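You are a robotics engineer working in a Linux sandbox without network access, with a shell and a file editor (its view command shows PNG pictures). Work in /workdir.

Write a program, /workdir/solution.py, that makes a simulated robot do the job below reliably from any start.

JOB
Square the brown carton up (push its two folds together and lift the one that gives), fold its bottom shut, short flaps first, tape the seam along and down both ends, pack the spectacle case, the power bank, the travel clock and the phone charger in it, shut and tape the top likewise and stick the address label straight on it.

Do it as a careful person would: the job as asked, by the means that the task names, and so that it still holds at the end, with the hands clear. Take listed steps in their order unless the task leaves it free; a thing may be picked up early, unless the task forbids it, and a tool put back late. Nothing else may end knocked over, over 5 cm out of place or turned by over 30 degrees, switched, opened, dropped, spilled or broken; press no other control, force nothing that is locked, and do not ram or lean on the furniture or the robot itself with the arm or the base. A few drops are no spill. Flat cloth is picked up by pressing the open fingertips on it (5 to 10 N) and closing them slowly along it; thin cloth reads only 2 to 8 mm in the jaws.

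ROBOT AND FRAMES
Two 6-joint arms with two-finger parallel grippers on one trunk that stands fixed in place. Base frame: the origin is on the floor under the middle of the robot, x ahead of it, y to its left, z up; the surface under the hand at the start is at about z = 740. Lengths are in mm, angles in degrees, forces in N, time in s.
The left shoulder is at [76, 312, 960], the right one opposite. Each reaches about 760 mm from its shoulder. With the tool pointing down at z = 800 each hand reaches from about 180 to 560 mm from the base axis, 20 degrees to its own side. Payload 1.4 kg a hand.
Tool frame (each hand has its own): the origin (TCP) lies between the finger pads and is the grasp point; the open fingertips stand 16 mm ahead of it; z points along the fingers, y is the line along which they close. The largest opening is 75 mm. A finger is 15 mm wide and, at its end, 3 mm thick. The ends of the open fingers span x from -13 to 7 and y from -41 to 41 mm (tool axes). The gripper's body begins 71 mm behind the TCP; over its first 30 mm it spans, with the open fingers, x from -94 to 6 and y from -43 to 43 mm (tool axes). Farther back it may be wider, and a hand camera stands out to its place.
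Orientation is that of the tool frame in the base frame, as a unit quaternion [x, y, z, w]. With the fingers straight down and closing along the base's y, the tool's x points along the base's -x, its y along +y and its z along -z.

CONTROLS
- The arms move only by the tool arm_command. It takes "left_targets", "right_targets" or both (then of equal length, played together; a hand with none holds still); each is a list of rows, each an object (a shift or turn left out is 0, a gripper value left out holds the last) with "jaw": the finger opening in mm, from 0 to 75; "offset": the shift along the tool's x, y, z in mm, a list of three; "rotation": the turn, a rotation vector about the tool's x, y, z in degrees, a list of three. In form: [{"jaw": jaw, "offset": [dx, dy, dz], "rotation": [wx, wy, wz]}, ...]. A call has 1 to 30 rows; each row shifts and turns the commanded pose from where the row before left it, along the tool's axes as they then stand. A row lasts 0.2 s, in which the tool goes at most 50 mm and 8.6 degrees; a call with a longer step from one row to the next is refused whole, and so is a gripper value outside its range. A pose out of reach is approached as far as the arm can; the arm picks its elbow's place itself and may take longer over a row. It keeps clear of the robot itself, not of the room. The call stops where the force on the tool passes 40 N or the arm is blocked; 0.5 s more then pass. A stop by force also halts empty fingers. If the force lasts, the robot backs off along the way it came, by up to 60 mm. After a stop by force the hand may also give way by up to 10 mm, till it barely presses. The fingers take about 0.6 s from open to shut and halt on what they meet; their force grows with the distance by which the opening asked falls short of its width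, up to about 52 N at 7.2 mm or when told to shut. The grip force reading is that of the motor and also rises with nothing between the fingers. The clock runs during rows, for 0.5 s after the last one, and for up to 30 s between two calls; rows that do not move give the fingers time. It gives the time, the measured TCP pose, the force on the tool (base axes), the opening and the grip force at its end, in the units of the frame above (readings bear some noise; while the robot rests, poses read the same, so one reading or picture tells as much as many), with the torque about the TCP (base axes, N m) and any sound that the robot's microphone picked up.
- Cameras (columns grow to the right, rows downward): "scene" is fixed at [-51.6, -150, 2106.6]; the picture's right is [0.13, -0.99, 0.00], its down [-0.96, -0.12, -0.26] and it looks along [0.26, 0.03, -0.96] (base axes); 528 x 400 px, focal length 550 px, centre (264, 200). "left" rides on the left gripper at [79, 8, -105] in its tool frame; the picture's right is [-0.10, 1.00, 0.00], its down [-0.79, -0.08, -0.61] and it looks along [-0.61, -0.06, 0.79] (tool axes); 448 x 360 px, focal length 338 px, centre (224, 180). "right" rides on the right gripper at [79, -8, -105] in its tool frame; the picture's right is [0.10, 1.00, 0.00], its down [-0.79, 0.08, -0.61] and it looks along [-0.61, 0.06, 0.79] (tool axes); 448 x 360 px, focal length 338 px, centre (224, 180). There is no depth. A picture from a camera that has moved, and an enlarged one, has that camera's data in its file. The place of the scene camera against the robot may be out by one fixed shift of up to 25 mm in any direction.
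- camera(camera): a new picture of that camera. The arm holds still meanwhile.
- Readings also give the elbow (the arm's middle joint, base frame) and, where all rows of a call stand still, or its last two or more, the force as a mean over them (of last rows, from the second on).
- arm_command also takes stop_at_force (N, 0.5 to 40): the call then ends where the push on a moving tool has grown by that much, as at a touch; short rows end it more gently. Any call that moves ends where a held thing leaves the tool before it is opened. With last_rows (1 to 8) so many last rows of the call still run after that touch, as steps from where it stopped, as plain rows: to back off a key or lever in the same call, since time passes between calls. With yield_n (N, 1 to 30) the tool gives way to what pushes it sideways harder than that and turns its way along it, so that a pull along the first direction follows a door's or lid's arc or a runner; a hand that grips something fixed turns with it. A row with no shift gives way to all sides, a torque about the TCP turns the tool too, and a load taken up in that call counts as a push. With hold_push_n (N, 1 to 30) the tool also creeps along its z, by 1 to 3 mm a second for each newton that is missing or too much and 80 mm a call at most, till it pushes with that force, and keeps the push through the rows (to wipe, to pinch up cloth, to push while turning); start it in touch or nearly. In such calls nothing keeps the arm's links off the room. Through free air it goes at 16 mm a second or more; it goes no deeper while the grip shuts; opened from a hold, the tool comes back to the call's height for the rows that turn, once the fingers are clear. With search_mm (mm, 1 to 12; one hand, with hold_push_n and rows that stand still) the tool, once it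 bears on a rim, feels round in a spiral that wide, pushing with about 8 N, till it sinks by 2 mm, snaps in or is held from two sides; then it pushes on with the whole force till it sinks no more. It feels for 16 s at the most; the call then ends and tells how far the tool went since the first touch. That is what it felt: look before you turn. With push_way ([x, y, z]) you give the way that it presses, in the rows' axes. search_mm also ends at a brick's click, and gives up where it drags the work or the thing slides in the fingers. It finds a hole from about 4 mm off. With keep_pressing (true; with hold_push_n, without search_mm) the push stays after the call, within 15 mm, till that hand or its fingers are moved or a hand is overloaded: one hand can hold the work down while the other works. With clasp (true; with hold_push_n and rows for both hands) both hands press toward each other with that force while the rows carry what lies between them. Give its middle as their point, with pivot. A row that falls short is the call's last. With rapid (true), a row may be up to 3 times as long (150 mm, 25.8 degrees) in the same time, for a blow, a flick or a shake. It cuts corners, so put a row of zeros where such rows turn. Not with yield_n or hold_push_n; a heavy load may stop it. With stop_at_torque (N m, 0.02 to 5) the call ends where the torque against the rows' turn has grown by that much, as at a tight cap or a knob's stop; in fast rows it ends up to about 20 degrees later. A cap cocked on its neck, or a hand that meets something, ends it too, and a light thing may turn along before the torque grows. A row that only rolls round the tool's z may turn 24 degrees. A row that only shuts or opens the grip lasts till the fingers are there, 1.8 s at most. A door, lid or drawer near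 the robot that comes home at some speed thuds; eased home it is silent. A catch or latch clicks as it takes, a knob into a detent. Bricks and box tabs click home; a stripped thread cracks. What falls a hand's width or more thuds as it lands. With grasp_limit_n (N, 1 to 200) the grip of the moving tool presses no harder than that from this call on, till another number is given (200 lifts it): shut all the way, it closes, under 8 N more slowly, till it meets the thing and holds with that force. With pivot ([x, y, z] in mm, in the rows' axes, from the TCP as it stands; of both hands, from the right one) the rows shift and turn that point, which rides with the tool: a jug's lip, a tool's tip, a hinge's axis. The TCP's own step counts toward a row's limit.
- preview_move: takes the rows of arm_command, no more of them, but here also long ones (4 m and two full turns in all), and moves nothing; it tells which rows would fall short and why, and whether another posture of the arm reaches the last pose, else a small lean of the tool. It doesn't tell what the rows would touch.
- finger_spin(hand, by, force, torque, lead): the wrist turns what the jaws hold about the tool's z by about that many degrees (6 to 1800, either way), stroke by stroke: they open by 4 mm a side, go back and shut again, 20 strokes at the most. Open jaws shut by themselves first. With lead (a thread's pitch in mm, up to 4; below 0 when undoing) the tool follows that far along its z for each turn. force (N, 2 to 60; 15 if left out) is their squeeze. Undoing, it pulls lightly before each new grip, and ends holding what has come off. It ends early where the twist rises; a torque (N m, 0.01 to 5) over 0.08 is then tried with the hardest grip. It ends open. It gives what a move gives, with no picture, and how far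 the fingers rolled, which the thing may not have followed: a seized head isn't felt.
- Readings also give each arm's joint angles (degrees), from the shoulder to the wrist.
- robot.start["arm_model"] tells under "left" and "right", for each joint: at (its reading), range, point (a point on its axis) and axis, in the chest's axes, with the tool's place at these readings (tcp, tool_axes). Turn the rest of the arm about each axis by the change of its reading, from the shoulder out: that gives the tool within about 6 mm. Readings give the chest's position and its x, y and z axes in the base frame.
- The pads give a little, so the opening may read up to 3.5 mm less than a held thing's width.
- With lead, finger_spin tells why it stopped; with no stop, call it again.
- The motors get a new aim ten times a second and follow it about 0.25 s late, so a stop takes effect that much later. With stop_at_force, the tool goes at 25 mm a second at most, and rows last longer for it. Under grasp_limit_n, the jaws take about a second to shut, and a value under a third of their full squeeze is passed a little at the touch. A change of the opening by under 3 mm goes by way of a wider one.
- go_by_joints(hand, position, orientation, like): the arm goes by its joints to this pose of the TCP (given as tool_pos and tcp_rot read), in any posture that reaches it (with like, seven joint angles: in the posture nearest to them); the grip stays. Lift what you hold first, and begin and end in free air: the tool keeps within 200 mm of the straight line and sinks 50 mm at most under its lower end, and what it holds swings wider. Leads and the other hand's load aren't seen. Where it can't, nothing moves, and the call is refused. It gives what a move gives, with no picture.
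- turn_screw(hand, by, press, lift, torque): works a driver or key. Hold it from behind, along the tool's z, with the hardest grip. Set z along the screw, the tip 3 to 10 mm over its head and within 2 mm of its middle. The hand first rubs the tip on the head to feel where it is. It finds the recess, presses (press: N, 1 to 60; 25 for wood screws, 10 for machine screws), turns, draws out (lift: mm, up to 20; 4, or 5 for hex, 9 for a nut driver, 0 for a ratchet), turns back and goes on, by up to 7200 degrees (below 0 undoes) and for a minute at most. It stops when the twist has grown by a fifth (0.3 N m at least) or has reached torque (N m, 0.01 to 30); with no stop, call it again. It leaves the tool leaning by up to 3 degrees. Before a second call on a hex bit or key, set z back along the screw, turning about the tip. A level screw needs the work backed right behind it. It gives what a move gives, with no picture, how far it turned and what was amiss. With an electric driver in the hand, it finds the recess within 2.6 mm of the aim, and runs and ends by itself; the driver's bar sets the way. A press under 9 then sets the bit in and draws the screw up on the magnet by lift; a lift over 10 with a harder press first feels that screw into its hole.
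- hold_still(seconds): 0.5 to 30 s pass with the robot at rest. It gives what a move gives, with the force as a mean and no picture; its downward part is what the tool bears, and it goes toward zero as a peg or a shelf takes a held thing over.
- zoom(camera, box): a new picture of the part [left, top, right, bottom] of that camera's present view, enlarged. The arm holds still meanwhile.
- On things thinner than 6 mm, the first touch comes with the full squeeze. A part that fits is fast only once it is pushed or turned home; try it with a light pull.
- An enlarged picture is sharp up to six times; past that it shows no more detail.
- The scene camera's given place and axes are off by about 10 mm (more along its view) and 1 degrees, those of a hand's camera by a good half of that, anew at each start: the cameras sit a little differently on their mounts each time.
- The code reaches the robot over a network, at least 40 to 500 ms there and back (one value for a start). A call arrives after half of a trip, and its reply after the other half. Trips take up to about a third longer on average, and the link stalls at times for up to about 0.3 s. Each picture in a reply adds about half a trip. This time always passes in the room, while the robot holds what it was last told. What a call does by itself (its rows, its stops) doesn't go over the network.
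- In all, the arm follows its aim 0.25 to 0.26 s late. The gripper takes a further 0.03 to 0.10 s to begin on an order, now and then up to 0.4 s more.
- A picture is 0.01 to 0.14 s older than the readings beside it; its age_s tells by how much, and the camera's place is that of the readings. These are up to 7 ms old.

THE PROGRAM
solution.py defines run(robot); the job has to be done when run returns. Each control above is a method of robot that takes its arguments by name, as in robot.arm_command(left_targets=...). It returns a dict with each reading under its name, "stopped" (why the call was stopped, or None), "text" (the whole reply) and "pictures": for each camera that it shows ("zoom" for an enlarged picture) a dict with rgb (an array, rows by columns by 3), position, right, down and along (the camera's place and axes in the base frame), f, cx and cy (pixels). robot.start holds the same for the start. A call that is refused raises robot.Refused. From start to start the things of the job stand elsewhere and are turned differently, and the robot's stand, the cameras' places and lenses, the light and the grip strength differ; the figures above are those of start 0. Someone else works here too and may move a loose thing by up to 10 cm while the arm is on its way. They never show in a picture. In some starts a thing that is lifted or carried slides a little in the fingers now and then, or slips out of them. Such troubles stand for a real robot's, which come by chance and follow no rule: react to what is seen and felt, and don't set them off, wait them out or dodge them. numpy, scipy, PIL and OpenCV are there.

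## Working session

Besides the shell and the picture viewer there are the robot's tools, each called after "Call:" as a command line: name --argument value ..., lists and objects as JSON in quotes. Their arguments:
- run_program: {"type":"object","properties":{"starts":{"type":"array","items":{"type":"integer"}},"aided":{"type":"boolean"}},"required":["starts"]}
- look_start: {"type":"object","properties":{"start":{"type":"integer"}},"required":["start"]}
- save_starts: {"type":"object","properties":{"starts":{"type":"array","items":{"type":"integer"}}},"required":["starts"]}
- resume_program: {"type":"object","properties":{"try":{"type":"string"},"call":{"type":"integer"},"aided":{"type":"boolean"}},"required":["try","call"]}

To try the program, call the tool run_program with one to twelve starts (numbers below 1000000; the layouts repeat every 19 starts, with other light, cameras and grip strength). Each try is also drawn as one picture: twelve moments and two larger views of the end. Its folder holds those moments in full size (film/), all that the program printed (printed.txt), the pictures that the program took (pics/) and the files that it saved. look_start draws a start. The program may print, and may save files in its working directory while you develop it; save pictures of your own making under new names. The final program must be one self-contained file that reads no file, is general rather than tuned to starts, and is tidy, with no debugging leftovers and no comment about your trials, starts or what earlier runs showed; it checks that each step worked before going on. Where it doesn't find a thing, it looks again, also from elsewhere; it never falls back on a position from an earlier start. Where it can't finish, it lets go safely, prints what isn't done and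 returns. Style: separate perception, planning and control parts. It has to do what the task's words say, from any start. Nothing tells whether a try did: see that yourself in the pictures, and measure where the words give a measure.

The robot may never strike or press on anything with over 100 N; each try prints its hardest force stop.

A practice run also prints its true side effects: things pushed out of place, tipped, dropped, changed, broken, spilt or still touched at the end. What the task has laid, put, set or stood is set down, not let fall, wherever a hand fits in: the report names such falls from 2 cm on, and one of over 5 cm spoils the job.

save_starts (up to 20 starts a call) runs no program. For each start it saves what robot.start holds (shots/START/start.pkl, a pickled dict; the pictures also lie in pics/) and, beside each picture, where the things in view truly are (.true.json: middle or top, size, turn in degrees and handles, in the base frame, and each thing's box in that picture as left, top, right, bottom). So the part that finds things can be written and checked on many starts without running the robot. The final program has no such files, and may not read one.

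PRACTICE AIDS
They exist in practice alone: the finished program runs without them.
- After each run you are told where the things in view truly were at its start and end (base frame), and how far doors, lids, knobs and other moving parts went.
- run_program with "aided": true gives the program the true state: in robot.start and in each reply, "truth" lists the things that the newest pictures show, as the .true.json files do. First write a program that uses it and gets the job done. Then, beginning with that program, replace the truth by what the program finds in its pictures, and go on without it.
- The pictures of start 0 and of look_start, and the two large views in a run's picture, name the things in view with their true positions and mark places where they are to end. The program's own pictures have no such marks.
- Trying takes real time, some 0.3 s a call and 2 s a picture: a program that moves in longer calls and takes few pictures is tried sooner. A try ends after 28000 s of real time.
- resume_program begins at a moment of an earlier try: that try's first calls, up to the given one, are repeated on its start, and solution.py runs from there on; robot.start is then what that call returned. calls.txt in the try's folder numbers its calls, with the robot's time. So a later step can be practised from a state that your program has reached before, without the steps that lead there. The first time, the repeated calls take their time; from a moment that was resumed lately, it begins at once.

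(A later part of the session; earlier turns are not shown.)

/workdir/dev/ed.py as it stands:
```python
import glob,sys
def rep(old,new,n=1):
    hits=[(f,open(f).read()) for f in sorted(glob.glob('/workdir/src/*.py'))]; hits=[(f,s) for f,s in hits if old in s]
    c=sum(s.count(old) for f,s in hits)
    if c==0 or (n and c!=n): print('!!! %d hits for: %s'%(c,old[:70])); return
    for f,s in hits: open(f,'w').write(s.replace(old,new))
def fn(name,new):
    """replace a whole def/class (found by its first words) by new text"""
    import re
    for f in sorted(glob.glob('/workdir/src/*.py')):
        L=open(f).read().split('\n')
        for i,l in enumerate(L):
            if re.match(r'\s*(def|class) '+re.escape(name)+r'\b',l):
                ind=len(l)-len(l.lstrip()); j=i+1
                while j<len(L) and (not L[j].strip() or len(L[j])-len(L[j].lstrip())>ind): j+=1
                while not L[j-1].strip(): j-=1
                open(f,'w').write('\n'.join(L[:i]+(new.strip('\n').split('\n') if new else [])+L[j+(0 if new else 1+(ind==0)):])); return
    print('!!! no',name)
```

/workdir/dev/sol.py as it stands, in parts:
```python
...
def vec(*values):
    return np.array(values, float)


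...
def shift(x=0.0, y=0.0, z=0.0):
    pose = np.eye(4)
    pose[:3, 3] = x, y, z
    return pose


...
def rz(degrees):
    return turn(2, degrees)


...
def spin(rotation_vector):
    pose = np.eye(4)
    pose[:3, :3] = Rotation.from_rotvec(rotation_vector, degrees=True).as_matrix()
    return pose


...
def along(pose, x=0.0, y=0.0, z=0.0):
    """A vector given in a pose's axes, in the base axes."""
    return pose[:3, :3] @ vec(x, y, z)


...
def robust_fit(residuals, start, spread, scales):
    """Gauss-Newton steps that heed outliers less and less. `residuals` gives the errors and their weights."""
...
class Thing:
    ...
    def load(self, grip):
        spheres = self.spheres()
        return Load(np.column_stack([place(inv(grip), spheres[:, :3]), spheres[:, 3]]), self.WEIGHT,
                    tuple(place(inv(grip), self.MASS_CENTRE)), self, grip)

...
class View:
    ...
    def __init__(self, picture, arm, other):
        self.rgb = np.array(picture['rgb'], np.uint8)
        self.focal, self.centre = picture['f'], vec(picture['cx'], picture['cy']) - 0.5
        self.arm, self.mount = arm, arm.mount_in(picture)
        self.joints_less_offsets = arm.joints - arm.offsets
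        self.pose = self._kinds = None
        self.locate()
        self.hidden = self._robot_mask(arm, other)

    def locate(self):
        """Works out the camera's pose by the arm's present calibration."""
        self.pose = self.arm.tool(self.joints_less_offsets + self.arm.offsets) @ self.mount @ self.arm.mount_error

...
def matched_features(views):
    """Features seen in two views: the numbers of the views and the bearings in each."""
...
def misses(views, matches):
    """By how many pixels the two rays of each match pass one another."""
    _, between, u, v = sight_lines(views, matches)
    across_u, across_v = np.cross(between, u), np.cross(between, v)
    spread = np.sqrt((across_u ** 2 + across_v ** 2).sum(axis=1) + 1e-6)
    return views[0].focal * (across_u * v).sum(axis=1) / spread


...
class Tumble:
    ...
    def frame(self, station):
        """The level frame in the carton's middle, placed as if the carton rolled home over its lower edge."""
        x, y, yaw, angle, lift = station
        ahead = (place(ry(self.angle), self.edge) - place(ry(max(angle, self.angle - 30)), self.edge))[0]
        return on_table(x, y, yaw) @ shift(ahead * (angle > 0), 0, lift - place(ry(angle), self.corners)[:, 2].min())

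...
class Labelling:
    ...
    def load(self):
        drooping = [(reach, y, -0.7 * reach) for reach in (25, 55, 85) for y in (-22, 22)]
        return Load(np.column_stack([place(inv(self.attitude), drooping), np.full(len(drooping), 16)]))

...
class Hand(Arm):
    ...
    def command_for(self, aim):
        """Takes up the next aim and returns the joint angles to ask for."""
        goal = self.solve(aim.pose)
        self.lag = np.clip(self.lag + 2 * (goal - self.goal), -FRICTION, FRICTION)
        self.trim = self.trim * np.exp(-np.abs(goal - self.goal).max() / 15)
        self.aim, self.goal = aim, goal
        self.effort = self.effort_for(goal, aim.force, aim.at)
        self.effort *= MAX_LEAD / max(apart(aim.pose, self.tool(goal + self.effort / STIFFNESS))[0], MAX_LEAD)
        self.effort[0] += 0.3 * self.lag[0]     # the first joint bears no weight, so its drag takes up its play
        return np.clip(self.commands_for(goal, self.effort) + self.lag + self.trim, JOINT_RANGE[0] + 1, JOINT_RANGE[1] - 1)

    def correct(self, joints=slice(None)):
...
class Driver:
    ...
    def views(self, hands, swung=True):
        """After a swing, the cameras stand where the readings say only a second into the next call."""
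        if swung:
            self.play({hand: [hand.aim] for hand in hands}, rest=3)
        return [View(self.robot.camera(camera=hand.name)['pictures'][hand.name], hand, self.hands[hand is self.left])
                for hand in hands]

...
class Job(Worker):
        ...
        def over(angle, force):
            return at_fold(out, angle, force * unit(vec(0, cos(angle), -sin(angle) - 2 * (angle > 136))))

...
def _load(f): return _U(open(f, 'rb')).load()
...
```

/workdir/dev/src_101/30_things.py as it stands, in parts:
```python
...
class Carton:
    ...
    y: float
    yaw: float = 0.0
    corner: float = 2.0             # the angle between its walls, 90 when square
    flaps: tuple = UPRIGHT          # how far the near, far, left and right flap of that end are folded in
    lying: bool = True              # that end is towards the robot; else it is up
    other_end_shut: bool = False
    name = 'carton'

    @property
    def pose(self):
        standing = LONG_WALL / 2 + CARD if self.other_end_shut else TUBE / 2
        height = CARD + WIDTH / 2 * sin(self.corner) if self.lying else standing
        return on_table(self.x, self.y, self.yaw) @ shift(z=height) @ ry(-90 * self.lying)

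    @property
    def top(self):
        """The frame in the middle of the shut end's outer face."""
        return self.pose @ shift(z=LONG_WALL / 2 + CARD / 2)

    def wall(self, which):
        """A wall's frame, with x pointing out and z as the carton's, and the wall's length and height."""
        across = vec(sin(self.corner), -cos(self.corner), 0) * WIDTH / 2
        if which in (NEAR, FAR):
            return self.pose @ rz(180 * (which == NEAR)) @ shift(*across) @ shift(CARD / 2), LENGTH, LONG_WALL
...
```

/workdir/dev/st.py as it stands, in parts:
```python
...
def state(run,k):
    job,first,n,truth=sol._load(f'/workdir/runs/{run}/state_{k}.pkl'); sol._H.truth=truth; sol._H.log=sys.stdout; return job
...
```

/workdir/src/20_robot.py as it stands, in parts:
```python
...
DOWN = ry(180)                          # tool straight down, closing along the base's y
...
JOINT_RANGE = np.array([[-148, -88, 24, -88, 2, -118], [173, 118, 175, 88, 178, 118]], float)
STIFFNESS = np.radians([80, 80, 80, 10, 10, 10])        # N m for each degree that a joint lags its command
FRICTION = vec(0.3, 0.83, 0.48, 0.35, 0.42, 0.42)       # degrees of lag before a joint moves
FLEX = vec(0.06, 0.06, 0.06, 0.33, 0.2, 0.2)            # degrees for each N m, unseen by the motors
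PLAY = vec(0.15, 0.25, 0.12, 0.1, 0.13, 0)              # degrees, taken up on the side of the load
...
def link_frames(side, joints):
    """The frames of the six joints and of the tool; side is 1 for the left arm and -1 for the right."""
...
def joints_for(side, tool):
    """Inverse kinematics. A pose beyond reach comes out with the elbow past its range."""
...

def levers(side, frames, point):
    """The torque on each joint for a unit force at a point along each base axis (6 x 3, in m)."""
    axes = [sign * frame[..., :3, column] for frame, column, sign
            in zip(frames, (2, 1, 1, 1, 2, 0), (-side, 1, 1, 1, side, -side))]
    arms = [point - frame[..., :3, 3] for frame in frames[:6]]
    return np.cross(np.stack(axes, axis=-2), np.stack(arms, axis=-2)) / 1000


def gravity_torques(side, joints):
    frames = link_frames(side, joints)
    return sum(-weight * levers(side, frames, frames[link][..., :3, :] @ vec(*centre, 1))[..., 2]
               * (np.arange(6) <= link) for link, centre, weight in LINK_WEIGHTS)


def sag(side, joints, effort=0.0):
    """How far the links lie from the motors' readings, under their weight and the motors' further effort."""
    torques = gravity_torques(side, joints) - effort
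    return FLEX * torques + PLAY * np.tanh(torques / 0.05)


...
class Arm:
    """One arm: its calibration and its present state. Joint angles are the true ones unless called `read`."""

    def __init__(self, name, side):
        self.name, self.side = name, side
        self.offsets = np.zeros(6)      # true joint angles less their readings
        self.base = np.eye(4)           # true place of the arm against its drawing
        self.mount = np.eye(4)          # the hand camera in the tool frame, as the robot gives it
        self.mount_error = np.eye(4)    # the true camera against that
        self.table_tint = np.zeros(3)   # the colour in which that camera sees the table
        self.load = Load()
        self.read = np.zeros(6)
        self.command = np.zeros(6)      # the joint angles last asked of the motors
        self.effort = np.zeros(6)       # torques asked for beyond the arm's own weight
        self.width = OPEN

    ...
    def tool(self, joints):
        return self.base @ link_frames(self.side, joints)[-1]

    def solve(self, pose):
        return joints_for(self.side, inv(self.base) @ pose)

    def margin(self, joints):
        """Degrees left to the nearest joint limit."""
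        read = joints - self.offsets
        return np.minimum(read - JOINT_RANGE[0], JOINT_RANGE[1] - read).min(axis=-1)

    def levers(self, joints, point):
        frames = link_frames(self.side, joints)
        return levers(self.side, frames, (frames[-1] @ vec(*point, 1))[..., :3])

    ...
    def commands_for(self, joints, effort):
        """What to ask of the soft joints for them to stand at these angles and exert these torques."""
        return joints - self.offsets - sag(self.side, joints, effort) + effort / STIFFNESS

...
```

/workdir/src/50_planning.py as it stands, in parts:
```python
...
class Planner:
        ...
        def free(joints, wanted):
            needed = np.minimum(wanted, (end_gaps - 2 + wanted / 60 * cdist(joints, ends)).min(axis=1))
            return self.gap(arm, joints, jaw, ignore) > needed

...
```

```bash
cd /workdir && grep -h -E "values|cal " runs/104_start*/log.txt | cut -c1-190; cat > dev/t_cal4.py <<'EOF'
import os
np.set_printoptions(precision=1,suppress=True,linewidth=200)
def data(run):
    f=f'/workdir/dev/cal4_{run}.pkl'
    if not os.path.exists(f):
        V,_=sol._load(glob.glob(f'/workdir/runs/{run}/k_*views.pkl')[0]); M=matched_features(V)
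        pickle.dump(([(v.arm.side,v.read,v.mount,v.focal,v.effort,v.command) for v in V],M),open(f,'wb'))
    return pickle.load(open(f,'rb'))
class W: pass
def jinv(s,q,c,damp=0,w=.3):
    fr=link_frames(s,q); ax=np.stack([sg*f_[...,:3,co] for f_,co,sg in zip(fr,(2,1,1,1,2,0),(-s,1,1,1,s,-s))],-2)
    Jt=np.concatenate([levers(s,fr,fr[-1][...,:3,3]),ax*w],-1); J=np.swapaxes(Jt,-1,-2)
    return np.degrees((Jt@np.linalg.solve(J@Jt+np.eye(6)*(1e-4+damp)**2,np.broadcast_to(np.r_[c/1000,0,0,0],q.shape)[...,None]))[...,0])
GR=dict(off=[.4,.5,.5,2,2,2],cam=[4,4,7,.5,.5,.5],base=[3,3,3],flex=[.05,.05,.2,.2],play=[.3]*6,damp=[.02],share=[.5],fr=[.1]*6)
def fit(run,mode,groups=[],most=3000,over={},only=None,free=None):
    D,M=data(run); N=len(D); sides=np.array([d[0] for d in D]); Q=np.array([d[1] for d in D]); Mo=np.array([d[2] for d in D]); E=np.array([d[4] for d in D]); C=np.array([d[5] for d in D])
    k=np.arange(len(M[0])) if only is None else np.flatnonzero(only(Q)[M[0]]&only(Q)[M[1]]); M=tuple(m[k[::max(1,len(k)//most)]] for m in M)
    G={g:np.array(over.get(g,GR[g]),float) for g in ['off','cam','base']+groups}; sp=np.concatenate(list(G.values())); n=len(sp); F=np.flatnonzero(free(Q)) if free else []
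    sp=np.r_[sp,sp,np.tile([10.,10],len(F))]
    def split(x): return dict(zip(G,np.split(x,np.cumsum([len(v) for v in G.values()])[:-1])))
    cs={}
    def f(x):
        P=np.zeros((N,4,4))
        for k,s in enumerate((1,-1)):
            p=split(x[k*n:k*n+n]); m=sides==s; mid=joints_for(s,shift(400,200*s,800)@DOWN); a,b=link_frames(s,[mid,mid+p['off']+sag(s,mid)])[-1][:,:3,3]; c=cs[s]=a-b+p['base']
            sh=(1+p.get('share',0))*mode; d=jinv(s,Q[m],c*sh,p.get('damp',[-.01])[0]+.01) if mode else 0
            t=gravity_torques(s,Q[m])-E[m]
            q=Q[m]+p['off']+sag(s,Q[m],E[m])+d+np.r_[0,p.get('flex',np.zeros(4)),0]*t+p.get('play',0)*np.tanh(t/.05)+p.get('fr',0)*(C-Q)[m]
            P[m]=shift(*c*(1-sh))@link_frames(s,q)[-1]@Mo[m]@shift(*p['cam'][:3])@spin(p['cam'][3:])
        for i,e in zip(F,x[2*n:].reshape(-1,2)): P[i,:3,3]+=along(rz(-sides[i]*Q[i,0]),e[0],0,e[1])
        V=[]
        for p,d in zip(P,D): w=W(); w.pose=p; w.focal=d[3]; V.append(w)
        return misses(V,M)
    x=robust_fit(lambda x:(f(x),.4),0*sp,sp,(25,10,4,2,1,.7,.7,.7)); m=f(x); kind=sides[M[0]]+sides[M[1]]
    print(run,mode,groups,'cost %.0f'%np.log1p((m/.7)**2).sum(),[round(float(np.median(np.abs(m[kind==k]))),2) for k in (2,0,-2)],*['| %s c%s b%s %s'%(p['off'],cs[s],p['base'],[np.round(p[g]*100) for g in groups] or '') for s,p in ((1,split(x[:n])),(-1,split(x[n:2*n])))])
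    cnt=np.bincount(np.r_[M[0],M[1]],minlength=N)
    for i,e in zip(F,x[2*n:].reshape(-1,2)):
        s=sides[i]; pred=(link_frames(s,Q[i]+jinv(s,Q[i],cs[s]))[-1]-link_frames(s,Q[i])[-1])[:3,3]-cs[s]
        if cnt[i]>25: print('  ',s,cnt[i],Q[i].round(),'radial,z',e,'pred',(rz(s*Q[i,0])[:3,:3]@pred)[::2])
EOF
for r in 104_start10 104_start13 104_start8; do (cat dev/t_cal4.py; cat <<EOF
run='$r'
fit(run,0); fit(run,1); fit(run,1,['damp']); fit(run,1,['share']); fit(run,0,free=lambda Q:Q[:,2]<56)
EOF
) | OMP_NUM_THREADS=1 dev/py > /tmp/cal_$r.txt 2>&1 & done; wait; cat /tmp/cal_104_start*.txt
```

```text
# 49 values [-0.1 -0.   0.  -0.1 -0.7  1.3 -2.4 -0.1 -1.7 -0.1 -0.1  0.  -1.3  2.8 -0.8 -0.3 -0.8  1.4  3.7  0.9 -3.6  1.4  2.2 -9.  -0.  -0.2 -0.6  1.3 -2.8  0.8]
# 49 cal 2826 0.45 [ 539.7 -260.   879.7] [165.3 200.7   2. ] [-9.3  0.1  3.7] {name=carton leaflet centre=[564.0, -310.0, 883.0] size=[420.0, 145.0, 287.0] yaw=-91.0 tilt=0 foot_top_z=[740.
# 48 values [ 0.3 -0.2 -0.1 -3.8  1.7  1.6 -2.6  4.  -2.2  0.4 -0.1 -0.1 -0.3 -2.2  0.1  0.3  0.3 -0.3 -3.2  1.2 -1.6  4.9 -1.  -2.6  0.3 -0.3 -0.5  0.3  2.2 -0.1]
# 48 cal 4844 0.33 [ 649.9 -223.9  880.1] [164.9 212.9   2. ] [-9.3 -0.   3.6] {name=carton leaflet centre=[668.0, -260.0, 883.0] size=[420.0, 145.0, 287.0] yaw=-90.0 tilt=0 foot_top_z=[740.
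# 48 values [ -0.1  -0.   -1.1  -6.1   0.1   1.5  -2.2   1.5  -2.9   0.4  -0.1  -0.1   1.5  -1.3  -2.7   0.1  -0.1  -0.3   1.1  -0.9  -3.9   1.    1.3 -12.1  -0.4   0.2  -0.2  -1.5   1.3   2
# 48 cal 2810 0.30 [ 544.9 -181.4  882.6] [167.4 225.4   2. ] [-9.4  0.   3.5] {name=carton leaflet centre=[569.0, -210.0, 883.0] size=[420.0, 145.0, 287.0] yaw=-90.0 tilt=0 foot_top_z=[740.
104_start10 0 [] cost 5091 [0.3, 0.46, 0.57] | [-0.   0.  -0.1 -0.1 -0.7  1.5] c[3.1 5.  4.6] b[-1.2  3.  -0.9]  | [-0.2 -0.9  1.4  3.7  0.9 -3.5] c[25.2  9.7  1.6] b[ 1.2 -3.   0.9] 
104_start10 1 [] cost 4698 [0.3, 0.41, 0.38] | [-0.3 -0.  -0.1 -0.  -0.7  1.5] c[1.7 5.  6.2] b[-2.2  4.7  1. ]  | [ 0.5  0.   1.1  3.6  1.  -3.3] c[25.4  6.8 10.1] b[-0.5 -2.5  4.8] 
104_start10 1 ['damp'] cost 4696 [0.31, 0.41, 0.38] | [-0.3 -0.  -0.1 -0.  -0.7  1.5] c[1.7 5.1 6.6] b[-2.2  4.9  1.2] [array([-0.])] | [ 0.5  0.   1.1  3.6  1.  -3.3] c[25.5  7.3 10.3] b[-0.3 -2.2  5. ] [array([-0.])]
104_start10 1 ['share'] cost 4657 [0.29, 0.42, 0.35] | [ 0.1  0.  -0.1 -0.  -0.7  1.5] c[2.2 5.5 7.2] b[-2.4  3.1  1.8] [array([-37.])] | [ 0.3 -0.   1.1  3.6  1.  -3.2] c[21.9  5.9 10. ] b[-3.3 -4.5  5. ] [array([25.])]
104_start10 0 [] cost 4821 [0.23, 0.4, 0.54] | [-0.   0.1 -0.  -0.1 -0.7  1.4] c[3.1 4.5 5.6] b[-1.5  2.9 -0.6]  | [-0.2 -1.   1.4  3.6  0.9 -3.5] c[25.6 10.2  1.3] b[ 1.5 -2.9  0.6] 
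   1 35 [ 34.  22.  44.  75.  90. -93.] radial,z [-2.4  0.8] pred [-0.2 -0.2]
   -1 55 [   6.   18.   51.   74.   94. -101.] radial,z [-3.  -3.9] pred [-1.4 -2.8]
   1 180 [ 41.  31.  30.  79.  86. -81.] radial,z [-2.4  0.6] pred [-0.5 -0.6]
   1 153 [  68.   57.   33.   50.  132. -113.] radial,z [-0.5 -0.3] pred [-0.1 -0. ]
   1 488 [ 49.  51.  28.  64.  94. -34.] radial,z [-1.6  0.5] pred [-0.2 -0.1]
   1 440 [ 42.  37.  36.  72.  83. -27.] radial,z [-2.4  0.3] pred [-0.3 -0.2]
   1 218 [ 47.  56.  34.  44.  84. -15.] radial,z [-3.5  3.2] pred [-0.1 -0. ]
   1 689 [ 58.  40.  39.  65. 108. -31.] radial,z [-1.  -0.5] pred [-0.1 -0. ]
   1 309 [20. 36. 46. 69. 38. 85.] radial,z [-0.1 -1.1] pred [-0.4 -0.2]
   1 438 [ 52.  42.  48.  48.  94. 111.] radial,z [0.3 0.2] pred [-0.1 -0. ]
   1 428 [32. 41. 46. 58. 61. -7.] radial,z [-1.1  0.4] pred [-0.2 -0.1]
104_start13 0 [] cost 2528 [0.37, 0.34, 0.39] | [ 0.4 -0.2 -0.2 -3.7  1.8  1.6] c[-14.   -0.3   6. ] b[-0.6 -2.2 -0.4]  | [ 0.3  0.1 -0.3 -3.1  1.2 -1.8] c[-9.3  2.7  8.2] b[0.6 2.2 0.4] 
104_start13 1 [] cost 2356 [0.36, 0.29, 0.32] | [ 0.5 -0.2 -0.1 -3.7  1.7  1.5] c[-10.2   0.8   7.2] b[ 2.2 -1.9  0.5]  | [-0.2  0.1 -0.3 -3.   1.2 -1.7] c[-8.9  6.8  7.9] b[1.8 3.5 0.4] 
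104_start13 1 ['damp'] cost 2347 [0.37, 0.29, 0.32] | [ 0.5 -0.2 -0.1 -3.7  1.7  1.5] c[-11.7   1.4   6.6] b[ 0.6 -1.1 -0.1] [array([-0.])] | [-0.2  0.  -0.3 -3.   1.2 -1.8] c[-10.1   7.5   6.8] b[ 0.6  4.3 -0.5] [array([0.])]
104_start13 1 ['share'] cost 2348 [0.36, 0.29, 0.32] | [ 0.4 -0.2 -0.1 -3.7  1.8  1.5] c[-12.    0.8   6.8] b[ 0.7 -0.9  0.1] [array([-27.])] | [ 0.1  0.1 -0.3 -3.   1.2 -1.7] c[-8.5  6.   7.4] b[ 1.8  4.3 -0. ] [array([12.])]
104_start13 0 [] cost 2326 [0.3, 0.28, 0.35] | [ 0.4 -0.3 -0.3 -3.6  1.7  1.8] c[-13.8   0.5   5.7] b[-0.3 -1.6 -0. ]  | [ 0.3  0.3 -0.3 -3.2  1.2 -1.7] c[-9.6  1.8  9.1] b[0.3 1.6 0. ] 
   1 49 [  25.   15.   43.   76.   89. -112.] radial,z [1.3 1.6] pred [-0.1 -0.2]
   -1 195 [  2.  24.  48.  76.  78. 112.] radial,z [ 0.4 -0.1] pred [-0.1 -0.1]
   1 166 [ 19.  32.  35.  78.  54. 107.] radial,z [-0.6  1.1] pred [-0.5 -0.8]
   1 255 [ 54.  48.  28.  69. 116. -40.] radial,z [0.4 1.8] pred [-0.6 -0.4]
   1 207 [ 31.  59.  28.  50.  65. 113.] radial,z [-2.6  0.3] pred [-4.7 -2.3]
   1 287 [33. 31. 39. 80. 70. 38.] radial,z [0.8 0. ] pred [-0.3 -0.5]
   1 175 [10. 44. 39. 80. 38. 14.] radial,z [ 1.7 -1.1] pred [-1.2 -1.1]
   1 62 [ 9. 58. 38. 72. 28. -3.] radial,z [-1. -1.] pred [-2.6 -1.2]
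   1 28 [33. 59. 49. 18. 70.  4.] radial,z [-0.2  1.1] pred [-1.1 -0.4]
   1 319 [40. 34. 48. 63. 78. 55.] radial,z [1.2 0. ] pred [-0.3 -0.3]
   -1 57 [-14.  46.  40.  77.  56. -74.] radial,z [0.9 1.2] pred [-0.3 -0.3]
   -1 270 [-18.  61.  38.  66.  33.  24.] radial,z [-0.3  0.4] pred [-0.9 -0.4]
   -1 117 [-23.  49.  42.  80.  38. -59.] radial,z [1.3 0.9] pred [-0.3 -0.3]
   -1 227 [  4.  34.  50.  72.  86. -38.] radial,z [0.1 1.7] pred [-0.1 -0.2]
   -1 88 [  4.  33.  50.  71.  92. -78.] radial,z [1.1 1.3] pred [-0.1 -0.2]
104_start8 0 [] cost 5189 [0.5, 0.37, 0.27] | [-0.1 -0.1 -1.2 -6.   0.1  1.6] c[-26.5   6.2   1.9] b[ 1.6 -1.2 -2.7]  | [ 0.1  0.  -0.2  1.  -0.9 -4.1] c[6.4 3.3 7. ] b[-1.6  1.2  2.7] 
104_start8 1 [] cost 4205 [0.37, 0.26, 0.25] | [-0.3 -0.1 -0.4 -6.3  0.2  1.4] c[-25.    1.    9.2] b[-0.3 -3.7  1.4]  | [ 0.1  0.1 -0.2  1.1 -0.9 -3.9] c[7.9 2.1 7.3] b[-0.7  0.5  2.9] 
104_start8 1 ['damp'] cost 4205 [0.37, 0.26, 0.25] | [-0.3 -0.1 -0.4 -6.3  0.2  1.4] c[-24.9   1.    9.2] b[-0.2 -3.7  1.4] [array([-1.])] | [ 0.1  0.1 -0.2  1.1 -0.9 -3.9] c[8.  2.1 7.3] b[-0.6  0.5  2.9] [array([-1.])]
104_start8 1 ['share'] cost 4204 [0.37, 0.26, 0.25] | [-0.3 -0.1 -0.4 -6.3  0.2  1.4] c[-23.8   1.    8.9] b[ 0.9 -4.   1.2] [array([6.])] | [ 0.1  0.1 -0.2  1.1 -0.9 -3.9] c[8.5 2.1 7.1] b[0.1 0.2 2.7] [array([-2.])]
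104_start8 0 [] cost 4149 [0.32, 0.27, 0.27] | [-0.2 -0.1 -0.8 -6.3  0.2  1.6] c[-25.6   4.7   3.2] b[ 1.4 -2.  -2.8]  | [ 0.1 -0.  -0.1  1.  -0.9 -4.1] c[6.8 4.3 7. ] b[-1.4  2.   2.8] 
   1 445 [ 19.  33.  34.  79.  54. 107.] radial,z [-2.1 -0.4] pred [-4.8 -6.5]
   1 53 [  26.   15.   42.   75.   89. -112.] radial,z [-3.5  5.8] pred [-0.5 -1.9]
   1 155 [ 45.  55.  28.  68.  96. -36.] radial,z [-1.7 -1.9] pred [-15.3  -8.6]
   1 435 [29. 45. 32. 80. 59. 65.] radial,z [-5.3 -3. ] pred [-10.7  -8.8]
   1 435 [ 48.  40.  26.  83.  99. -65.] radial,z [-2.2  0.2] pred [-9.4 -9.7]
   1 740 [39. 44. 34. 75. 81. 48.] radial,z [-3.4  0.1] pred [-7. -6.]
   1 201 [ 40.  44.  40.  68.  90. -67.] radial,z [-2.6  1.1] pred [-4.2 -3.4]
   1 659 [38. 36. 48. 67. 78. 64.] radial,z [-1.3  0.7] pred [-2.3 -2.5]
   1 100 [ 51.  58.  43.  40. 114.  40.] radial,z [-3.9  2.4] pred [-4.3 -1.6]
   1 543 [14. 41. 47. 80. 37. 42.] radial,z [-0.8 -0.1] pred [-3.6 -3.3]
```

```bash
cd /workdir && (cat dev/t_cal4.py; cat <<EOF
run='104_start8'
fit(run,1,free=lambda Q:Q[:,2]<56)
fit(run,1,['play','flex','fr'])
run='104_start10'
fit(run,1,['play','flex','fr'])
run='104_start13'
fit(run,1,['play','flex','fr'])
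EOF
) | dev/py
```

```text
104_start8 1 [] cost 3943 [0.29, 0.24, 0.25] | [-0.3  0.  -0.3 -6.4  0.3  1.4] c[-26.3   1.6   8.6] b[-1.7 -3.   0. ]  | [ 0.1  0.  -0.1  1.1 -0.9 -3.9] c[6.8 3.6 6.3] b[-1.9  1.9  2.1] 
   1 445 [ 19.  33.  34.  79.  54. 107.] radial,z [-0.7  1.8] pred [-2.8 -4.1]
   1 53 [  26.   15.   42.   75.   89. -112.] radial,z [-4.9  4.9] pred [-0.4 -0.9]
   1 155 [ 45.  55.  28.  68.  96. -36.] radial,z [5.1 2. ] pred [-9.2 -5.4]
   1 435 [29. 45. 32. 80. 59. 65.] radial,z [0.8 1.3] pred [-7.2 -6.2]
   1 435 [ 48.  40.  26.  83.  99. -65.] radial,z [-0.3  1.8] pred [-3.5 -3.6]
   1 740 [39. 44. 34. 75. 81. 48.] radial,z [-0.3  2. ] pred [-4.1 -3.6]
   1 201 [ 40.  44.  40.  68.  90. -67.] radial,z [-1.8  1.4] pred [-2.6 -2.2]
   1 659 [38. 36. 48. 67. 78. 64.] radial,z [-0.8  1. ] pred [-1.5 -1.7]
   1 100 [ 51.  58.  43.  40. 114.  40.] radial,z [-0.8  2. ] pred [-2.9 -1.2]
   1 543 [14. 41. 47. 80. 37. 42.] radial,z [1.6 0.6] pred [-2.9 -2.9]
104_start8 1 ['play', 'flex', 'fr'] cost 3855 [0.28, 0.22, 0.2] | [-0.3 -0.1 -0.2 -6.   0.2  1.3] c[-23.2   0.6   7.5] b[-1.1 -3.3 -0.7] [array([ -5.,   9.,  -2., -13.,  -9.,   0.]), array([ -1.,  -3., -19.,  21.]), array([-20.,  -3.,  -7.,  -8.,  -5.,  -8.])] | [ 0.   0.  -0.   1.2 -1.  -4. ] c[10.3  3.   4.6] b[0.3 0.2 0.3] [array([ 2., -2., -4.,  2.,  0.,  0.]), array([-2., -3., -5., 12.]), array([  0.,  -3.,   0.,  -1.,  -2., -11.])]
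104_start10 1 ['play', 'flex', 'fr'] cost 4047 [0.25, 0.3, 0.16] | [-0.   0.2 -0.3  0.  -0.7  1.5] c[3.1 5.7 4.9] b[-0.5  3.7 -0.8] [array([-4., 15.,  1.,  8., -6.,  0.]), array([-1.,  0., -9.,  5.]), array([-9., -3., -2., -2., -4., -9.])] | [ 0.4  0.4  0.2  3.4  1.2 -3.2] c[18.8  5.6  5.6] b[-1.6 -3.4  0.2] [array([  1., -22.,  24.,  18.,  -2.,   0.]), array([-2., -0., 12., 14.]), array([-4., -0.,  1., -3., -9., -1.])]
104_start13 1 ['play', 'flex', 'fr'] cost 2122 [0.27, 0.23, 0.23] | [ 0.6  0.1 -0.2 -3.7  1.7  1.6] c[-12.9   2.    8.4] b[-1.5 -1.  -0.2] [array([ -2., -11.,   2.,  -3.,  -2.,   0.]), array([-2., -2., -7., 10.]), array([-2., -1., -2.,  2., -3., -2.])] | [-0.1  0.3 -0.2 -3.   1.1 -1.6] c[-11.    5.4   9.9] b[-1.7  2.5  0.6] [array([ -4., -15.,  -4.,  -2.,  -4.,   0.]), array([ -1.,   1., -12.,  10.]), array([-6.,  2., -3., -1., -1., -1.])]
```

```bash
cd /workdir && python3 - <<'EOF'
import sys; sys.path.insert(0,'dev')
from ed import *
rep("FLEX = vec(0.06, 0.06, 0.06, 0.33, 0.2, 0.2)            #","FLEX = vec(0.05, 0.05, 0.05, 0.3, 0.3, 0.3)             #")
rep('''def levers(side, frames, point):
    """The torque on each joint for a unit force at a point along each base axis (6 x 3, in m)."""
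    axes = [sign * frame[..., :3, column] for frame, column, sign
            in zip(frames, (2, 1, 1, 1, 2, 0), (-side, 1, 1, 1, side, -side))]
    arms = [point - frame[..., :3, 3] for frame in frames[:6]]
    return np.cross(np.stack(axes, axis=-2), np.stack(arms, axis=-2)) / 1000
''','''def joint_axes(side, frames):
    return np.stack([sign * frame[..., :3, column] for frame, column, sign
                     in zip(frames, (2, 1, 1, 1, 2, 0), (-side, 1, 1, 1, side, -side))], axis=-2)


def levers(side, frames, point):
    """The torque on each joint for a unit force at a point along each base axis (6 x 3, in m)."""
    arms = [point - frame[..., :3, 3] for frame in frames[:6]]
    return np.cross(joint_axes(side, frames), np.stack(arms, axis=-2)) / 1000


def shift_rates(side, joints):
    """The degrees by which each joint turns to shift the tool by 1 mm along each base axis (6 x 3)."""
    frames = link_frames(side, joints)
    effects = np.hstack([levers(side, frames, frames[-1][:3, 3]), 0.3 * joint_axes(side, frames)])
    return np.degrees(effects @ inv(effects.T @ effects + 0.007 ** 2 * np.eye(6)))[:, :3] / 1000
''')
rep('''    """One arm: its calibration and its present state. Joint angles are the true ones unless called `read`."""
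''','''    """One arm: its calibration and its present state.

    Unless called `read`, joint angles are those at which a faultless arm on `base` would hold the tool where it is.
    """
''')
rep('''        self.base = np.eye(4)           # true place of the arm against its drawing
''','''        self.base = np.eye(4)           # the shift by which the robot itself makes up for these offsets
''')
rep('''    @property
    def joints(self):
        return self.read + self.offsets + sag(self.side, self.read, self.effort)

    @property
    def pose(self):
        return self.tool(self.joints)
''','''    def posture(self, read):
        """What the tool's pose depends on besides the calibration: the bent links' angles and the shift rates."""
        return read + sag(self.side, read, self.effort), shift_rates(self.side, read)

    def pose_in(self, posture):
        bent, rates = posture
        return link_frames(self.side, bent + self.offsets + rates @ self.base[:3, 3])[-1]

    @property
    def pose(self):
        return self.pose_in(self.posture(self.read))

    @property
    def joints(self):
        return self.solve(self.pose)
''')
rep("        self.joints_less_offsets = arm.joints - arm.offsets\n","        self.posture = arm.posture(arm.read)\n")
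rep("self.arm.tool(self.joints_less_offsets + self.arm.offsets) @","self.arm.pose_in(self.posture) @")
rep('''        return np.clip(self.commands_for(goal, self.effort) + self.lag + self.trim, JOINT_RANGE[0] + 1, JOINT_RANGE[1] - 1)
''','''        command = self.commands_for(goal, self.effort)
        short = np.clip(goal - self.solve(self.pose_in(self.posture(command - self.effort / STIFFNESS))), -8, 8)
        short *= np.clip(self.margin(goal) / 8, 0, 1)
        return np.clip(command + short + self.lag + self.trim, JOINT_RANGE[0] + 1, JOINT_RANGE[1] - 1)
''')
EOF
grep -n "\.joints\b" src/*.py | wc -l; grep -n "read\b" dev/dryrun.py | head; cat src/30_things.py
```

```text
12
24:                h.command=h.command_for(a); h.read=h.goal-sag(h.side,h.goal,h.effort)
58:if os.path.exists('/workdir/dev/drypatch.py'): exec(open('/workdir/dev/drypatch.py').read())
# ======================================================================================================
# MODELS OF THE THINGS
# ======================================================================================================

def rounded_block(length, width, low, high, radius, bevel=0.0, centre=(0, 0)):
    """The corners of a block with rounded upright edges and a bevelled top and bottom."""
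    angles = np.arange(0, 360, 22.5) + 11.25
    rim = np.column_stack([cos(angles), sin(angles)])
    core = np.sign(rim) * (vec(length, width) / 2 - radius) + centre
    layers = {(low, bevel), (low + bevel, 0), (high - bevel, 0), (high, bevel)}
    return np.vstack([np.column_stack([core + (radius - inset) * 1.01 * rim, np.full(len(rim), z)])
                      for z, inset in layers])


class Thing:
    """A rigid thing on the table. Its frame is on the table top, with x along its length."""

    WEIGHT, MASS_CENTRE = 1.0, (0, 0, 0)
    SET_IN = ()         # the colours that must be seen round it

    def __init__(self, name, colours, parts, symmetry=180):
        self.name, self.colours, self.parts, self.symmetry = name, colours, parts, symmetry
        self.pose = None
        self.low, self.high = np.vstack(parts).min(axis=0), np.vstack(parts).max(axis=0)
        self.size = self.high - self.low
        self.width, self.jaw = self.size[1], OPEN       # where it is gripped, and the opening for that

    def spheres(self):
        radius = self.size[2] / 2
        x, y = self.size[:2] / 2 - radius
        return np.array([(a, b, radius, radius) for a in np.linspace(-x, x, int(x / 15) + 2) for b in (-y, y)])

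    def load(self, grip):
        spheres = self.spheres()
        return Load(np.column_stack([place(inv(grip), spheres[:, :3]), spheres[:, 3]]), self.WEIGHT,
                    tuple(place(inv(grip), self.MASS_CENTRE)), self, grip)

    def solids(self, pose=None):
        return [place(self.pose if pose is None else pose, part) for part in self.parts]

    def boxes(self, pose=None):
        return [Box((self.pose if pose is None else pose) @ shift(*(part.min(axis=0) + part.max(axis=0)) / 2),
                    np.ptp(part, axis=0) / 2) for part in self.parts]


def on_table(x, y, yaw=0.0):
    return shift(x, y, TABLE) @ rz(yaw)


def goods():
    """The things to pack, in the order in which they go in."""
    return [Thing('spectacle case', ('wine',), [rounded_block(135, 52, 0, 34, 18, 7)]),
            Thing('power bank', ('blue',), [rounded_block(92, 52, 0, 23, 6, 2)]),
            Thing('travel clock', ('green',), [rounded_block(54, 54, 0, 26, 8, 2)], 90),
            Thing('phone charger', ('white', 'grey'), [rounded_block(48, 42, 0, 28, 5, 2)])]


class Feeder(Thing):
    """The label feeder, known by the white label that lies on it. Its frame is under the middle of the label."""

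    LABEL = vec(114, 76, 75)    # the label's length and width, and its height over the table
    SET_IN = ('black',)

    def __init__(self):
        super().__init__('address label', ('white', 'grey'), self.label_at(self.LABEL[2]).parts)

    @classmethod
    def label_at(cls, height):
        """The label by itself, lying flat at a height over the table."""
        return Thing('label', ('white', 'grey'), [rounded_block(*cls.LABEL[:2], height - 0.5, height, 2)])

    def boxes(self, pose=None):
        pose = self.pose if pose is None else pose
        return [Box(pose @ shift(26, 0, 37), vec(60, 60, 38)), *super().boxes(pose)]


class Gun(Thing):
    """The tape gun, which lies on its side. Its frame is under the roller, with x from the handle to the roller."""

    MIDDLE = 29.0       # the height of its middle plane as it lies
    ROLLER, ROLLER_RADIUS = vec(1, 4, MIDDLE), 12.0
    JAW = 56.0
    ROLL = (-106, 60)
    WEIGHT, MASS_CENTRE = 3.7, (-125, 48, MIDDLE)
    SPHERES = vec(0, 0, MIDDLE, 0) + ([(0, 0, z, 13) for z in (-15, 0, 15)] + [(-35, 15, 0, 26), (-160, 65, -20, 15)]
                                      + [(-106 + 27 * cos(a), 60 + 27 * sin(a), 0, 32) for a in range(0, 360, 60)]
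                                      + [(x, 30, 0, 17) for x in range(-170, -296, -22)])

    def __init__(self):
        hub = rounded_block(74, 74, 55, 56, 37, centre=self.ROLL)
        handle = place(shift(-230, 29.5) @ rz(2.2), rounded_block(130, 24, 13, 45, 5, 4))
        super().__init__('tape gun', ('red',), [hub, handle], 360)
        self.width, self.jaw = 24.0, self.JAW

    def spheres(self):
        return self.SPHERES

    def boxes(self, pose=None):
        pose = self.pose if pose is None else pose
        roll = [Box(pose @ shift(*self.ROLL, 28) @ rz(angle), vec(52, 22, 28)) for angle in range(0, 180, 45)]
        return roll + [Box(pose @ shift(-25, 10, 28), vec(38, 23, 28)), super().boxes(pose)[1]]


LENGTH, WIDTH, CARD = 220.0, 150.0, 3.4         # inside the carton, and the thickness of its card
LONG_WALL, SHORT_WALL, FLAP, TUBE = 101.0, 93.0, 75.0, 252.0
NEAR, FAR, LEFT, RIGHT = range(4)
UPRIGHT, AJAR, SHUT = (0, 0, 0, 0), (55, 55, 88, 88), (90, 90, 90, 90)      # the flaps' angles


@dataclass
class Carton:
    """The carton. Its frame is in the middle of its walls, with y along it and z towards the end being worked on."""
    x: float
    y: float
    yaw: float = 0.0
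    corner: float = 2.0             # the angle between its walls, 90 when square
    flaps: tuple = UPRIGHT          # how far the near, far, left and right flap of that end are folded in
    lying: bool = True              # that end is towards the robot; else it is up
    other_end_shut: bool = False
    name = 'carton'

    @property
    def pose(self):
        standing = LONG_WALL / 2 + CARD if self.other_end_shut else TUBE / 2
        height = CARD + WIDTH / 2 * sin(self.corner) if self.lying else standing
        return on_table(self.x, self.y, self.yaw) @ shift(z=height) @ ry(-90 * self.lying)

    @property
    def top(self):
        """The frame in the middle of the shut end's outer face."""
        return self.pose @ shift(z=LONG_WALL / 2 + CARD / 2)

    def wall(self, which):
        """A wall's frame, with x pointing out and z as the carton's, and the wall's length and height."""
        across = vec(sin(self.corner), -cos(self.corner), 0) * WIDTH / 2
        if which in (NEAR, FAR):
            return self.pose @ rz(180 * (which == NEAR)) @ shift(*across) @ shift(CARD / 2), LENGTH, LONG_WALL
        end = rz(180 * (which == RIGHT)) @ shift(y=LENGTH / 2) @ rz(self.corner) @ shift(CARD / 2)
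        return self.pose @ end, WIDTH, SHORT_WALL

    def flap(self, which, angle):
        """A flap's frame in the middle of its hinge, with z along the flap and x out of its outer face."""
        wall, _, height = self.wall(which)
        return wall @ shift(z=height / 2) @ ry(-angle)

    def wall_boxes(self):
        """The walls, with the flaps of the other end while these stand open."""
        below = CARD if self.other_end_shut else FLAP
        return [Box(wall @ shift(z=-below / 2), vec(CARD, length + CARD, height + below) / 2)
                for wall, length, height in map(self.wall, range(4))]

    def flap_boxes(self):
        return [Box(self.flap(which, angle) @ shift(z=FLAP / 2), vec(CARD, self.wall(which)[1] - CARD, FLAP) / 2)
                for which, angle in enumerate(self.flaps)]

    def boxes(self):
        return self.wall_boxes() + self.flap_boxes()

    def solids(self):
        flaps = [box.corners() for box in self.flap_boxes()]
        body = [box.corners() for box in self.wall_boxes()]
        return [np.vstack(body + flaps)] if np.ptp(self.flaps) < 8 else [np.vstack(body)] + flaps
```

```bash
cd /workdir && sed -n 1,245p src/55_movements.py
```

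```text
def tip_aim(frame, point, attitude, jaw=None, force=(0, 0, 0)):
    """An aim with the fingertips at a point. The point, the attitude and the force are given in a frame."""
    return Aim(frame @ shift(*point) @ attitude @ shift(*-TIP), jaw, along(frame, *force))


def aside(side):
    """Where a hand is out of the way, up and out to its own side."""
    return Aim(shift(270, 380 * side, 1020) @ ry(-15) @ DOWN, 0)


def shortfall(value, wanted):
    """A cost for a clearance in mm that is less than wanted."""
    return max(wanted - value, 0) ** 2 / 12


def item_grip(item, quarters, tilt=0.0, roll=0.0, offset=0.0):
    """The tool's pose in an item's frame for a grip across it, with the fingertips just clear of the table."""
    return rz(90 * quarters) @ shift(offset, 0, 21.5 + item.size[2] / 10 + 0.45 * abs(roll)) @ rx(roll) @ ry(tilt) @ DOWN


class Squaring:
    """The left fingertips stop the carton's left fold while the right ones lift the other and carry it over.

    As it begins to open, both slide it away from the robot by `slide`, or its flaps would catch under the deck.
    """

    FOLD = (LENGTH + WIDTH) / 2
    ANGLES, FORCES = (0, 5, 12, 19, 28, 40, 60, 75, 90), (15, 15, 15, 14, 11, 8, 4, 3, 3)

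    def __init__(self, carton, slide, x, left_tilt, left_late_tilt, left_lean, right_tilt, right_lean):
        self.carton, self.slide, self.x = carton, slide, x
        self.first_angle = carton.corner if carton.corner > 7 else 0.0
        self.frame = on_table(carton.x, carton.y, carton.yaw) @ shift(x)
        self.left_tilts, self.left_lean = (left_tilt, left_late_tilt), left_lean
        self.right_attitude = rx(right_tilt) @ ry(right_lean) @ DOWN
        self.left_fold = (LENGTH + WIDTH * cos(self.first_angle)) / 2

    def slid(self, angle):
        return np.interp(angle - self.first_angle, (4, 12), (0, self.slide))

    def left(self, out=0.0, up=0.0, force=(0, 0, 0), angle=0.0):
        late = np.interp(angle, (35, 60), (0, 1))
        attitude = rx(-np.interp(late, (0, 1), self.left_tilts)) @ ry(self.left_lean) @ DOWN
        return tip_aim(self.frame, (self.slid(angle), self.left_fold + out, up + 2 * late), attitude, 0, force)

    def right(self, out=0.0, up=0.0, force=(0, 0, 0), angle=0.0):
        point = (self.slid(angle), self.left_fold - LENGTH - WIDTH * cos(angle) - out, WIDTH * sin(angle) + up)
        return tip_aim(self.frame, point, self.right_attitude, 0, force)

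    def push(self, angle):
        """The force along the line from the right fold to the left one. With less, the whole carton would rise."""
        return np.interp(angle, self.ANGLES, self.FORCES) * unit(vec(0, LENGTH + WIDTH * cos(angle), -WIDTH * sin(angle)))

    def stages(self):
        return [self.first_angle] + [angle for angle in self.ANGLES if angle > self.first_angle + 3]

    def opened_to(self, corner):
        x, y, _ = place(self.frame, (self.slide - self.x, self.left_fold - 5 - (LENGTH + WIDTH * cos(corner)) / 2, 0))
        return replace(self.carton, x=x, y=y, corner=corner)


class Tumble:
    """Both hands clasp the carton's end walls, turn it over by an angle, away from the robot, and set it down."""

    JAW, CLASP, SPAN = 62.0, 7.0, LENGTH + 14
    TILTS = {1: 57.0, -1: 53.0}         # any steeper, and the hands' bodies would meet the walls
    SETTINGS = dict(middle=(-20, 20), skew=(0, 12), short_by=(0, 9), x=(0, 12), z=(0, 12), turning_x=(0, 25))

    def __init__(self, before, after, angle, middle, skew, short_by, x, z, turning_x):
        self.before, self.after, self.angle, self.turning_x = before, after, angle, turning_x
        self.sweep = max(angle - abs(short_by), 0)      # the carton tips the rest of the way as it is set down
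        self.first = {side: middle + side * skew - self.sweep / 2 for side in self.TILTS}
        self.spot = x, z
        self.corners = place(inv(shift(*before.pose[:3, 3]) @ rz(before.yaw)), np.vstack(before.solids()))
        self.edge = self.corners[place(ry(45), self.corners)[:, 2].argmin()]

    def frame(self, station):
        """The level frame in the carton's middle, placed as if the carton rolled home over its lower edge."""
        x, y, yaw, angle, lift = station
        ahead = (place(ry(self.angle), self.edge) - place(ry(max(angle, self.angle - 30)), self.edge))[0]
        return on_table(x, y, yaw) @ shift(ahead * (angle > 0), 0, lift - place(ry(angle), self.corners)[:, 2].min())

    def aim(self, side, station, out=0.0, up=0.0, clasp=0.0):
        angle = station[3]
        point = place(ry(angle), (self.spot[0], side * (LENGTH / 2 + CARD + 2 + out), self.spot[1])) + up * UP
        attitude = ry(self.first[side] + min(angle, self.sweep)) @ rx(-side * self.TILTS[side]) @ rz(-90) @ DOWN
        return tip_aim(self.frame(station), point, attitude, self.JAW, (0, -side * clasp, 0.08 * clasp))

    def stations(self):
        """Place, angle turned and height over the table, from the clasp to the setting down."""
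        a, b = self.before, self.after
        turning = [(b.x + self.turning_x * min(3 - 3 * share, 1), b.y, a.yaw + share * (b.yaw - a.yaw), share * self.sweep, 22)
                   for share in np.linspace(0.1, 1, 6)]
        return [(a.x, a.y, a.yaw, 0, 0), (a.x, a.y, a.yaw, 0, 28), *turning,
                (b.x, b.y, b.yaw, self.sweep, 14), (b.x, b.y, b.yaw, self.sweep, 0), (b.x, b.y, b.yaw, self.angle, -1)]

    def swept(self):
        """The places that the carton's corners pass as it turns, and those as it is set down."""
        places = [place(self.frame(station) @ ry(station[3]), self.corners) for station in self.stations()]
        return np.vstack(places[2:-4]), np.vstack(places[-4:])

    def approach(self, side):
        return [self.aim(side, self.stations()[0], *away) for away in ((45, 35), (22, 0), (0, 0))]

    def carry(self, side):
        return [self.aim(side, station, clasp=self.CLASP) for station in self.stations()]

    def leave(self, side):
        return [self.aim(side, self.stations()[-1], *away) for away in ((0, 2), (22, 5), (45, 25))]


class Folding:
    """Each hand's shut fingers fold one of two opposite flaps in, so that their pushes cancel."""

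    REACH = 52.0        # from the crease to the fingertips
    FLAPS, RESTING = {}, 0.0
    STAGES = ()         # angles, each with the force to push with
    HARDER = {}         # the extra forces to try at a stage where the flaps catch on the edges of those under them
    SHARE = {1: 1.0, -1: 0.4}       # each hand's part of these; the softer right arm would shoot off its flap

    def __init__(self, carton, **settings):
        self.carton, self.settings = carton, settings

    def stance(self, side, angle):
        """The fingertips' shift along the crease and the tool's attitude, in the carton's axes."""
        raise NotImplementedError

    def aim(self, side, angle, force=0.0, off=0.0, square_to=180.0):
        """The fingertips on a flap at an angle. If the flap lags, the force is square to a smaller angle."""
        flap, pushed = (inv(self.carton.pose) @ self.carton.flap(self.FLAPS[side], at) for at in (angle, min(angle, square_to)))
        aside, attitude = self.stance(side, angle)
        resting = self.carton.flaps[self.FLAPS[side]]
        if resting > 12 and angle > 0:
            force *= np.interp(angle, (resting, 1.5 * resting), (0, 1))
        return tip_aim(self.carton.pose, place(flap, (4 + off, 0, self.REACH)) + aside, attitude, 0, along(pushed, -force))

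    def is_set(self, side):
        return self.carton.flaps[self.FLAPS[side]] > self.RESTING - 12

    def turns(self):
        """The sides that go through the stages together."""
        return [list(self.FLAPS)]

    def half_done(self):
        """The states, as far as they can be told apart by sight, in which a flap has stayed up."""
        return []

    def reached(self, side, tip):
        """The angle to which fingertips at some place have folded their flap."""
        out, _, up = place(inv(self.carton.flap(self.FLAPS[side], 0)), tip)
        return wrap(atan2(4 - out, up) - 90) + 90

    def approach(self, side):
        return self.aim(side, self.STAGES[0][0], off=10).moved(35 * UP)

    def outline(self, side):
        return [self.approach(side)] + [self.aim(side, *stage) for stage in self.STAGES]

    def leave(self, side):
        back = [self.aim(side, angle) for angle, _ in self.STAGES[-2::-1] if angle > self.RESTING - 45]
        return back + [back[-1].moved(35 * UP)]

    def folded_to(self, angle, sides=(1, -1)):
        return replace(self.carton, flaps=tuple(angle if which in map(self.FLAPS.get, sides) else before
                                                for which, before in enumerate(self.carton.flaps)))

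    def penalty(self):
        """A cost for coming close to the carton with more than the fingers' ends."""
        gaps = {side: [] for side in self.FLAPS}
        for angle, _ in self.STAGES[::-3]:
            boxes = self.folded_to(angle).flap_boxes()
            for side in self.FLAPS:
                spheres = hand_spheres(side, 0)[6:]
                centres = place(self.aim(side, angle).pose, spheres[:, :3])
                gaps[side] += [(box.distance(centres) - spheres[:, 3]).min() for box in boxes]
        return sum(shortfall(min(own), 6) for own in gaps.values())


class ShortFolding(Folding):
    FLAPS, RESTING = {1: LEFT, -1: RIGHT}, 88.0
    REACH = 56.0
    STAGES = ((-25, 0), (0, 0), (14, 2.5), (32, 4), (52, 4.3), (75, 4.3), (100, 4), (120, 4), (138, 4), (154, 4))
    HARDER, SHARE = {32: (0, 1, 2)}, {1: 1.0, -1: 1.0}
    SETTINGS = dict(x=(-25, 12), left_lean=(-5, 8), right_lean=(-5, 8), left_tilt=(10, 5), right_tilt=(8, 5))

    def stance(self, side, angle):
        hand = 'left' if side > 0 else 'right'
        tilt = np.interp(angle, (0, 100, 154), (35, 26, self.settings[hand + '_tilt']))
        return (self.settings['x'], 0, 0), rx(-side * tilt) @ ry(self.settings[hand + '_lean']) @ DOWN

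    def aim(self, side, angle, force=0.0, off=0.0, square_to=180.0):
        """If only the other flap is still up, a hand braces its wall against the other hand's push."""
        if self.is_set(side) and not self.is_set(-side):
            return super().aim(side, 0, force * max(cos(angle), 0), off + 20 * (angle < 0)).moved(-(self.REACH + 14) * UP)
        return super().aim(side, angle, force, off, square_to)


class LongFolding(Folding):
    FLAPS, RESTING = {1: NEAR, -1: FAR}, 52.0
    STAGES = ((-18, 0), (0, 0), (12, 4), (26, 7), (36, 8), (50, 7.3), (68, 6.6), (84, 7), (91, 10))
    HARDER = {36: (0, 1.3, 2.6, 4, 5.5, 7), 50: (0, 2, 4), 68: (0, 2, 4)}
    SETTINGS = dict(y=(0, 15), left_tilt=(42, 8), left_lean=(-18, 4), first_tilt=(48, 10), last_tilt=(42, 8),
                    first_lean=(17, 4), last_lean=(12, 8))

    def stance(self, side, angle):
        """The hands lean away from their flaps, so that the fingertips touch first."""
        chosen = self.settings
        tilt, lean = chosen['left_tilt'], chosen['left_lean']
        if side < 0:
            tilt = np.interp(angle, (12, 84), (chosen['first_tilt'], chosen['last_tilt']))
            lean = np.interp(angle, (0, 20), (chosen['first_lean'], chosen['last_lean']))
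        lean *= np.interp(angle, (-18, 0), (0.2 + 0.2 * side, 1))
        return (0, chosen['y'], 0), ry(lean) @ rx(-side * tilt) @ rz(-90 * side) @ DOWN

    def turns(self):
        """A flap that is set already goes first, and its hand holds the carton for the other."""
        if self.is_set(1) == self.is_set(-1):
            return super().turns()
        return [[side] for side in sorted(self.FLAPS, key=self.is_set, reverse=True)]

    def half_done(self):
        return [replace(self.carton, flaps=(*pair, *self.carton.flaps[2:]))
                for pair in ((self.RESTING, 18), (18, self.RESTING), (18, 18))]


def holding_down(carton, tilt):
    """The left hand's way down onto the half shut long flaps, near the left end of the seam."""
    return [tip_aim(carton.top, (0, 85, height), rx(-tilt) @ rz(-90) @ DOWN, jaw, -force * UP)
            for height, jaw, force in ((85, 72, 0), (38, 72, 0), (22, 60, 7), (8, 44, 13), (1, 36, 18))]


def gun_grip(tilt, roll=0.0, turned=False):
    """The tool's pose in the gun's frame for a grip on the handle. Turned, the fingers' narrow side faces the roll."""
    x, z = (-195, Gun.MIDDLE - 7) if turned else (-208 - 0.6 * max(tilt, 0), Gun.MIDDLE - 2)
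    return shift(x, 30.8, z + 0.2 * abs(roll)) @ rz(2.2 + 180 * turned) @ rx(roll) @ ry(tilt) @ DOWN


class Taping:
    """The roller's way up the right wall, along the seam and down the left wall.

    The soft arm cannot press on an edge without slipping off it, so the roller rounds each edge as its push fades.
    """

    SETTINGS = dict(tilt=(4, 5), last_lean=(82, 6), drift=(5, 5),
                    x=(-55, 8), y=(10, 35), yaw=(-68, 25), pitch=(-30, 12), roll=(25, 35))
```

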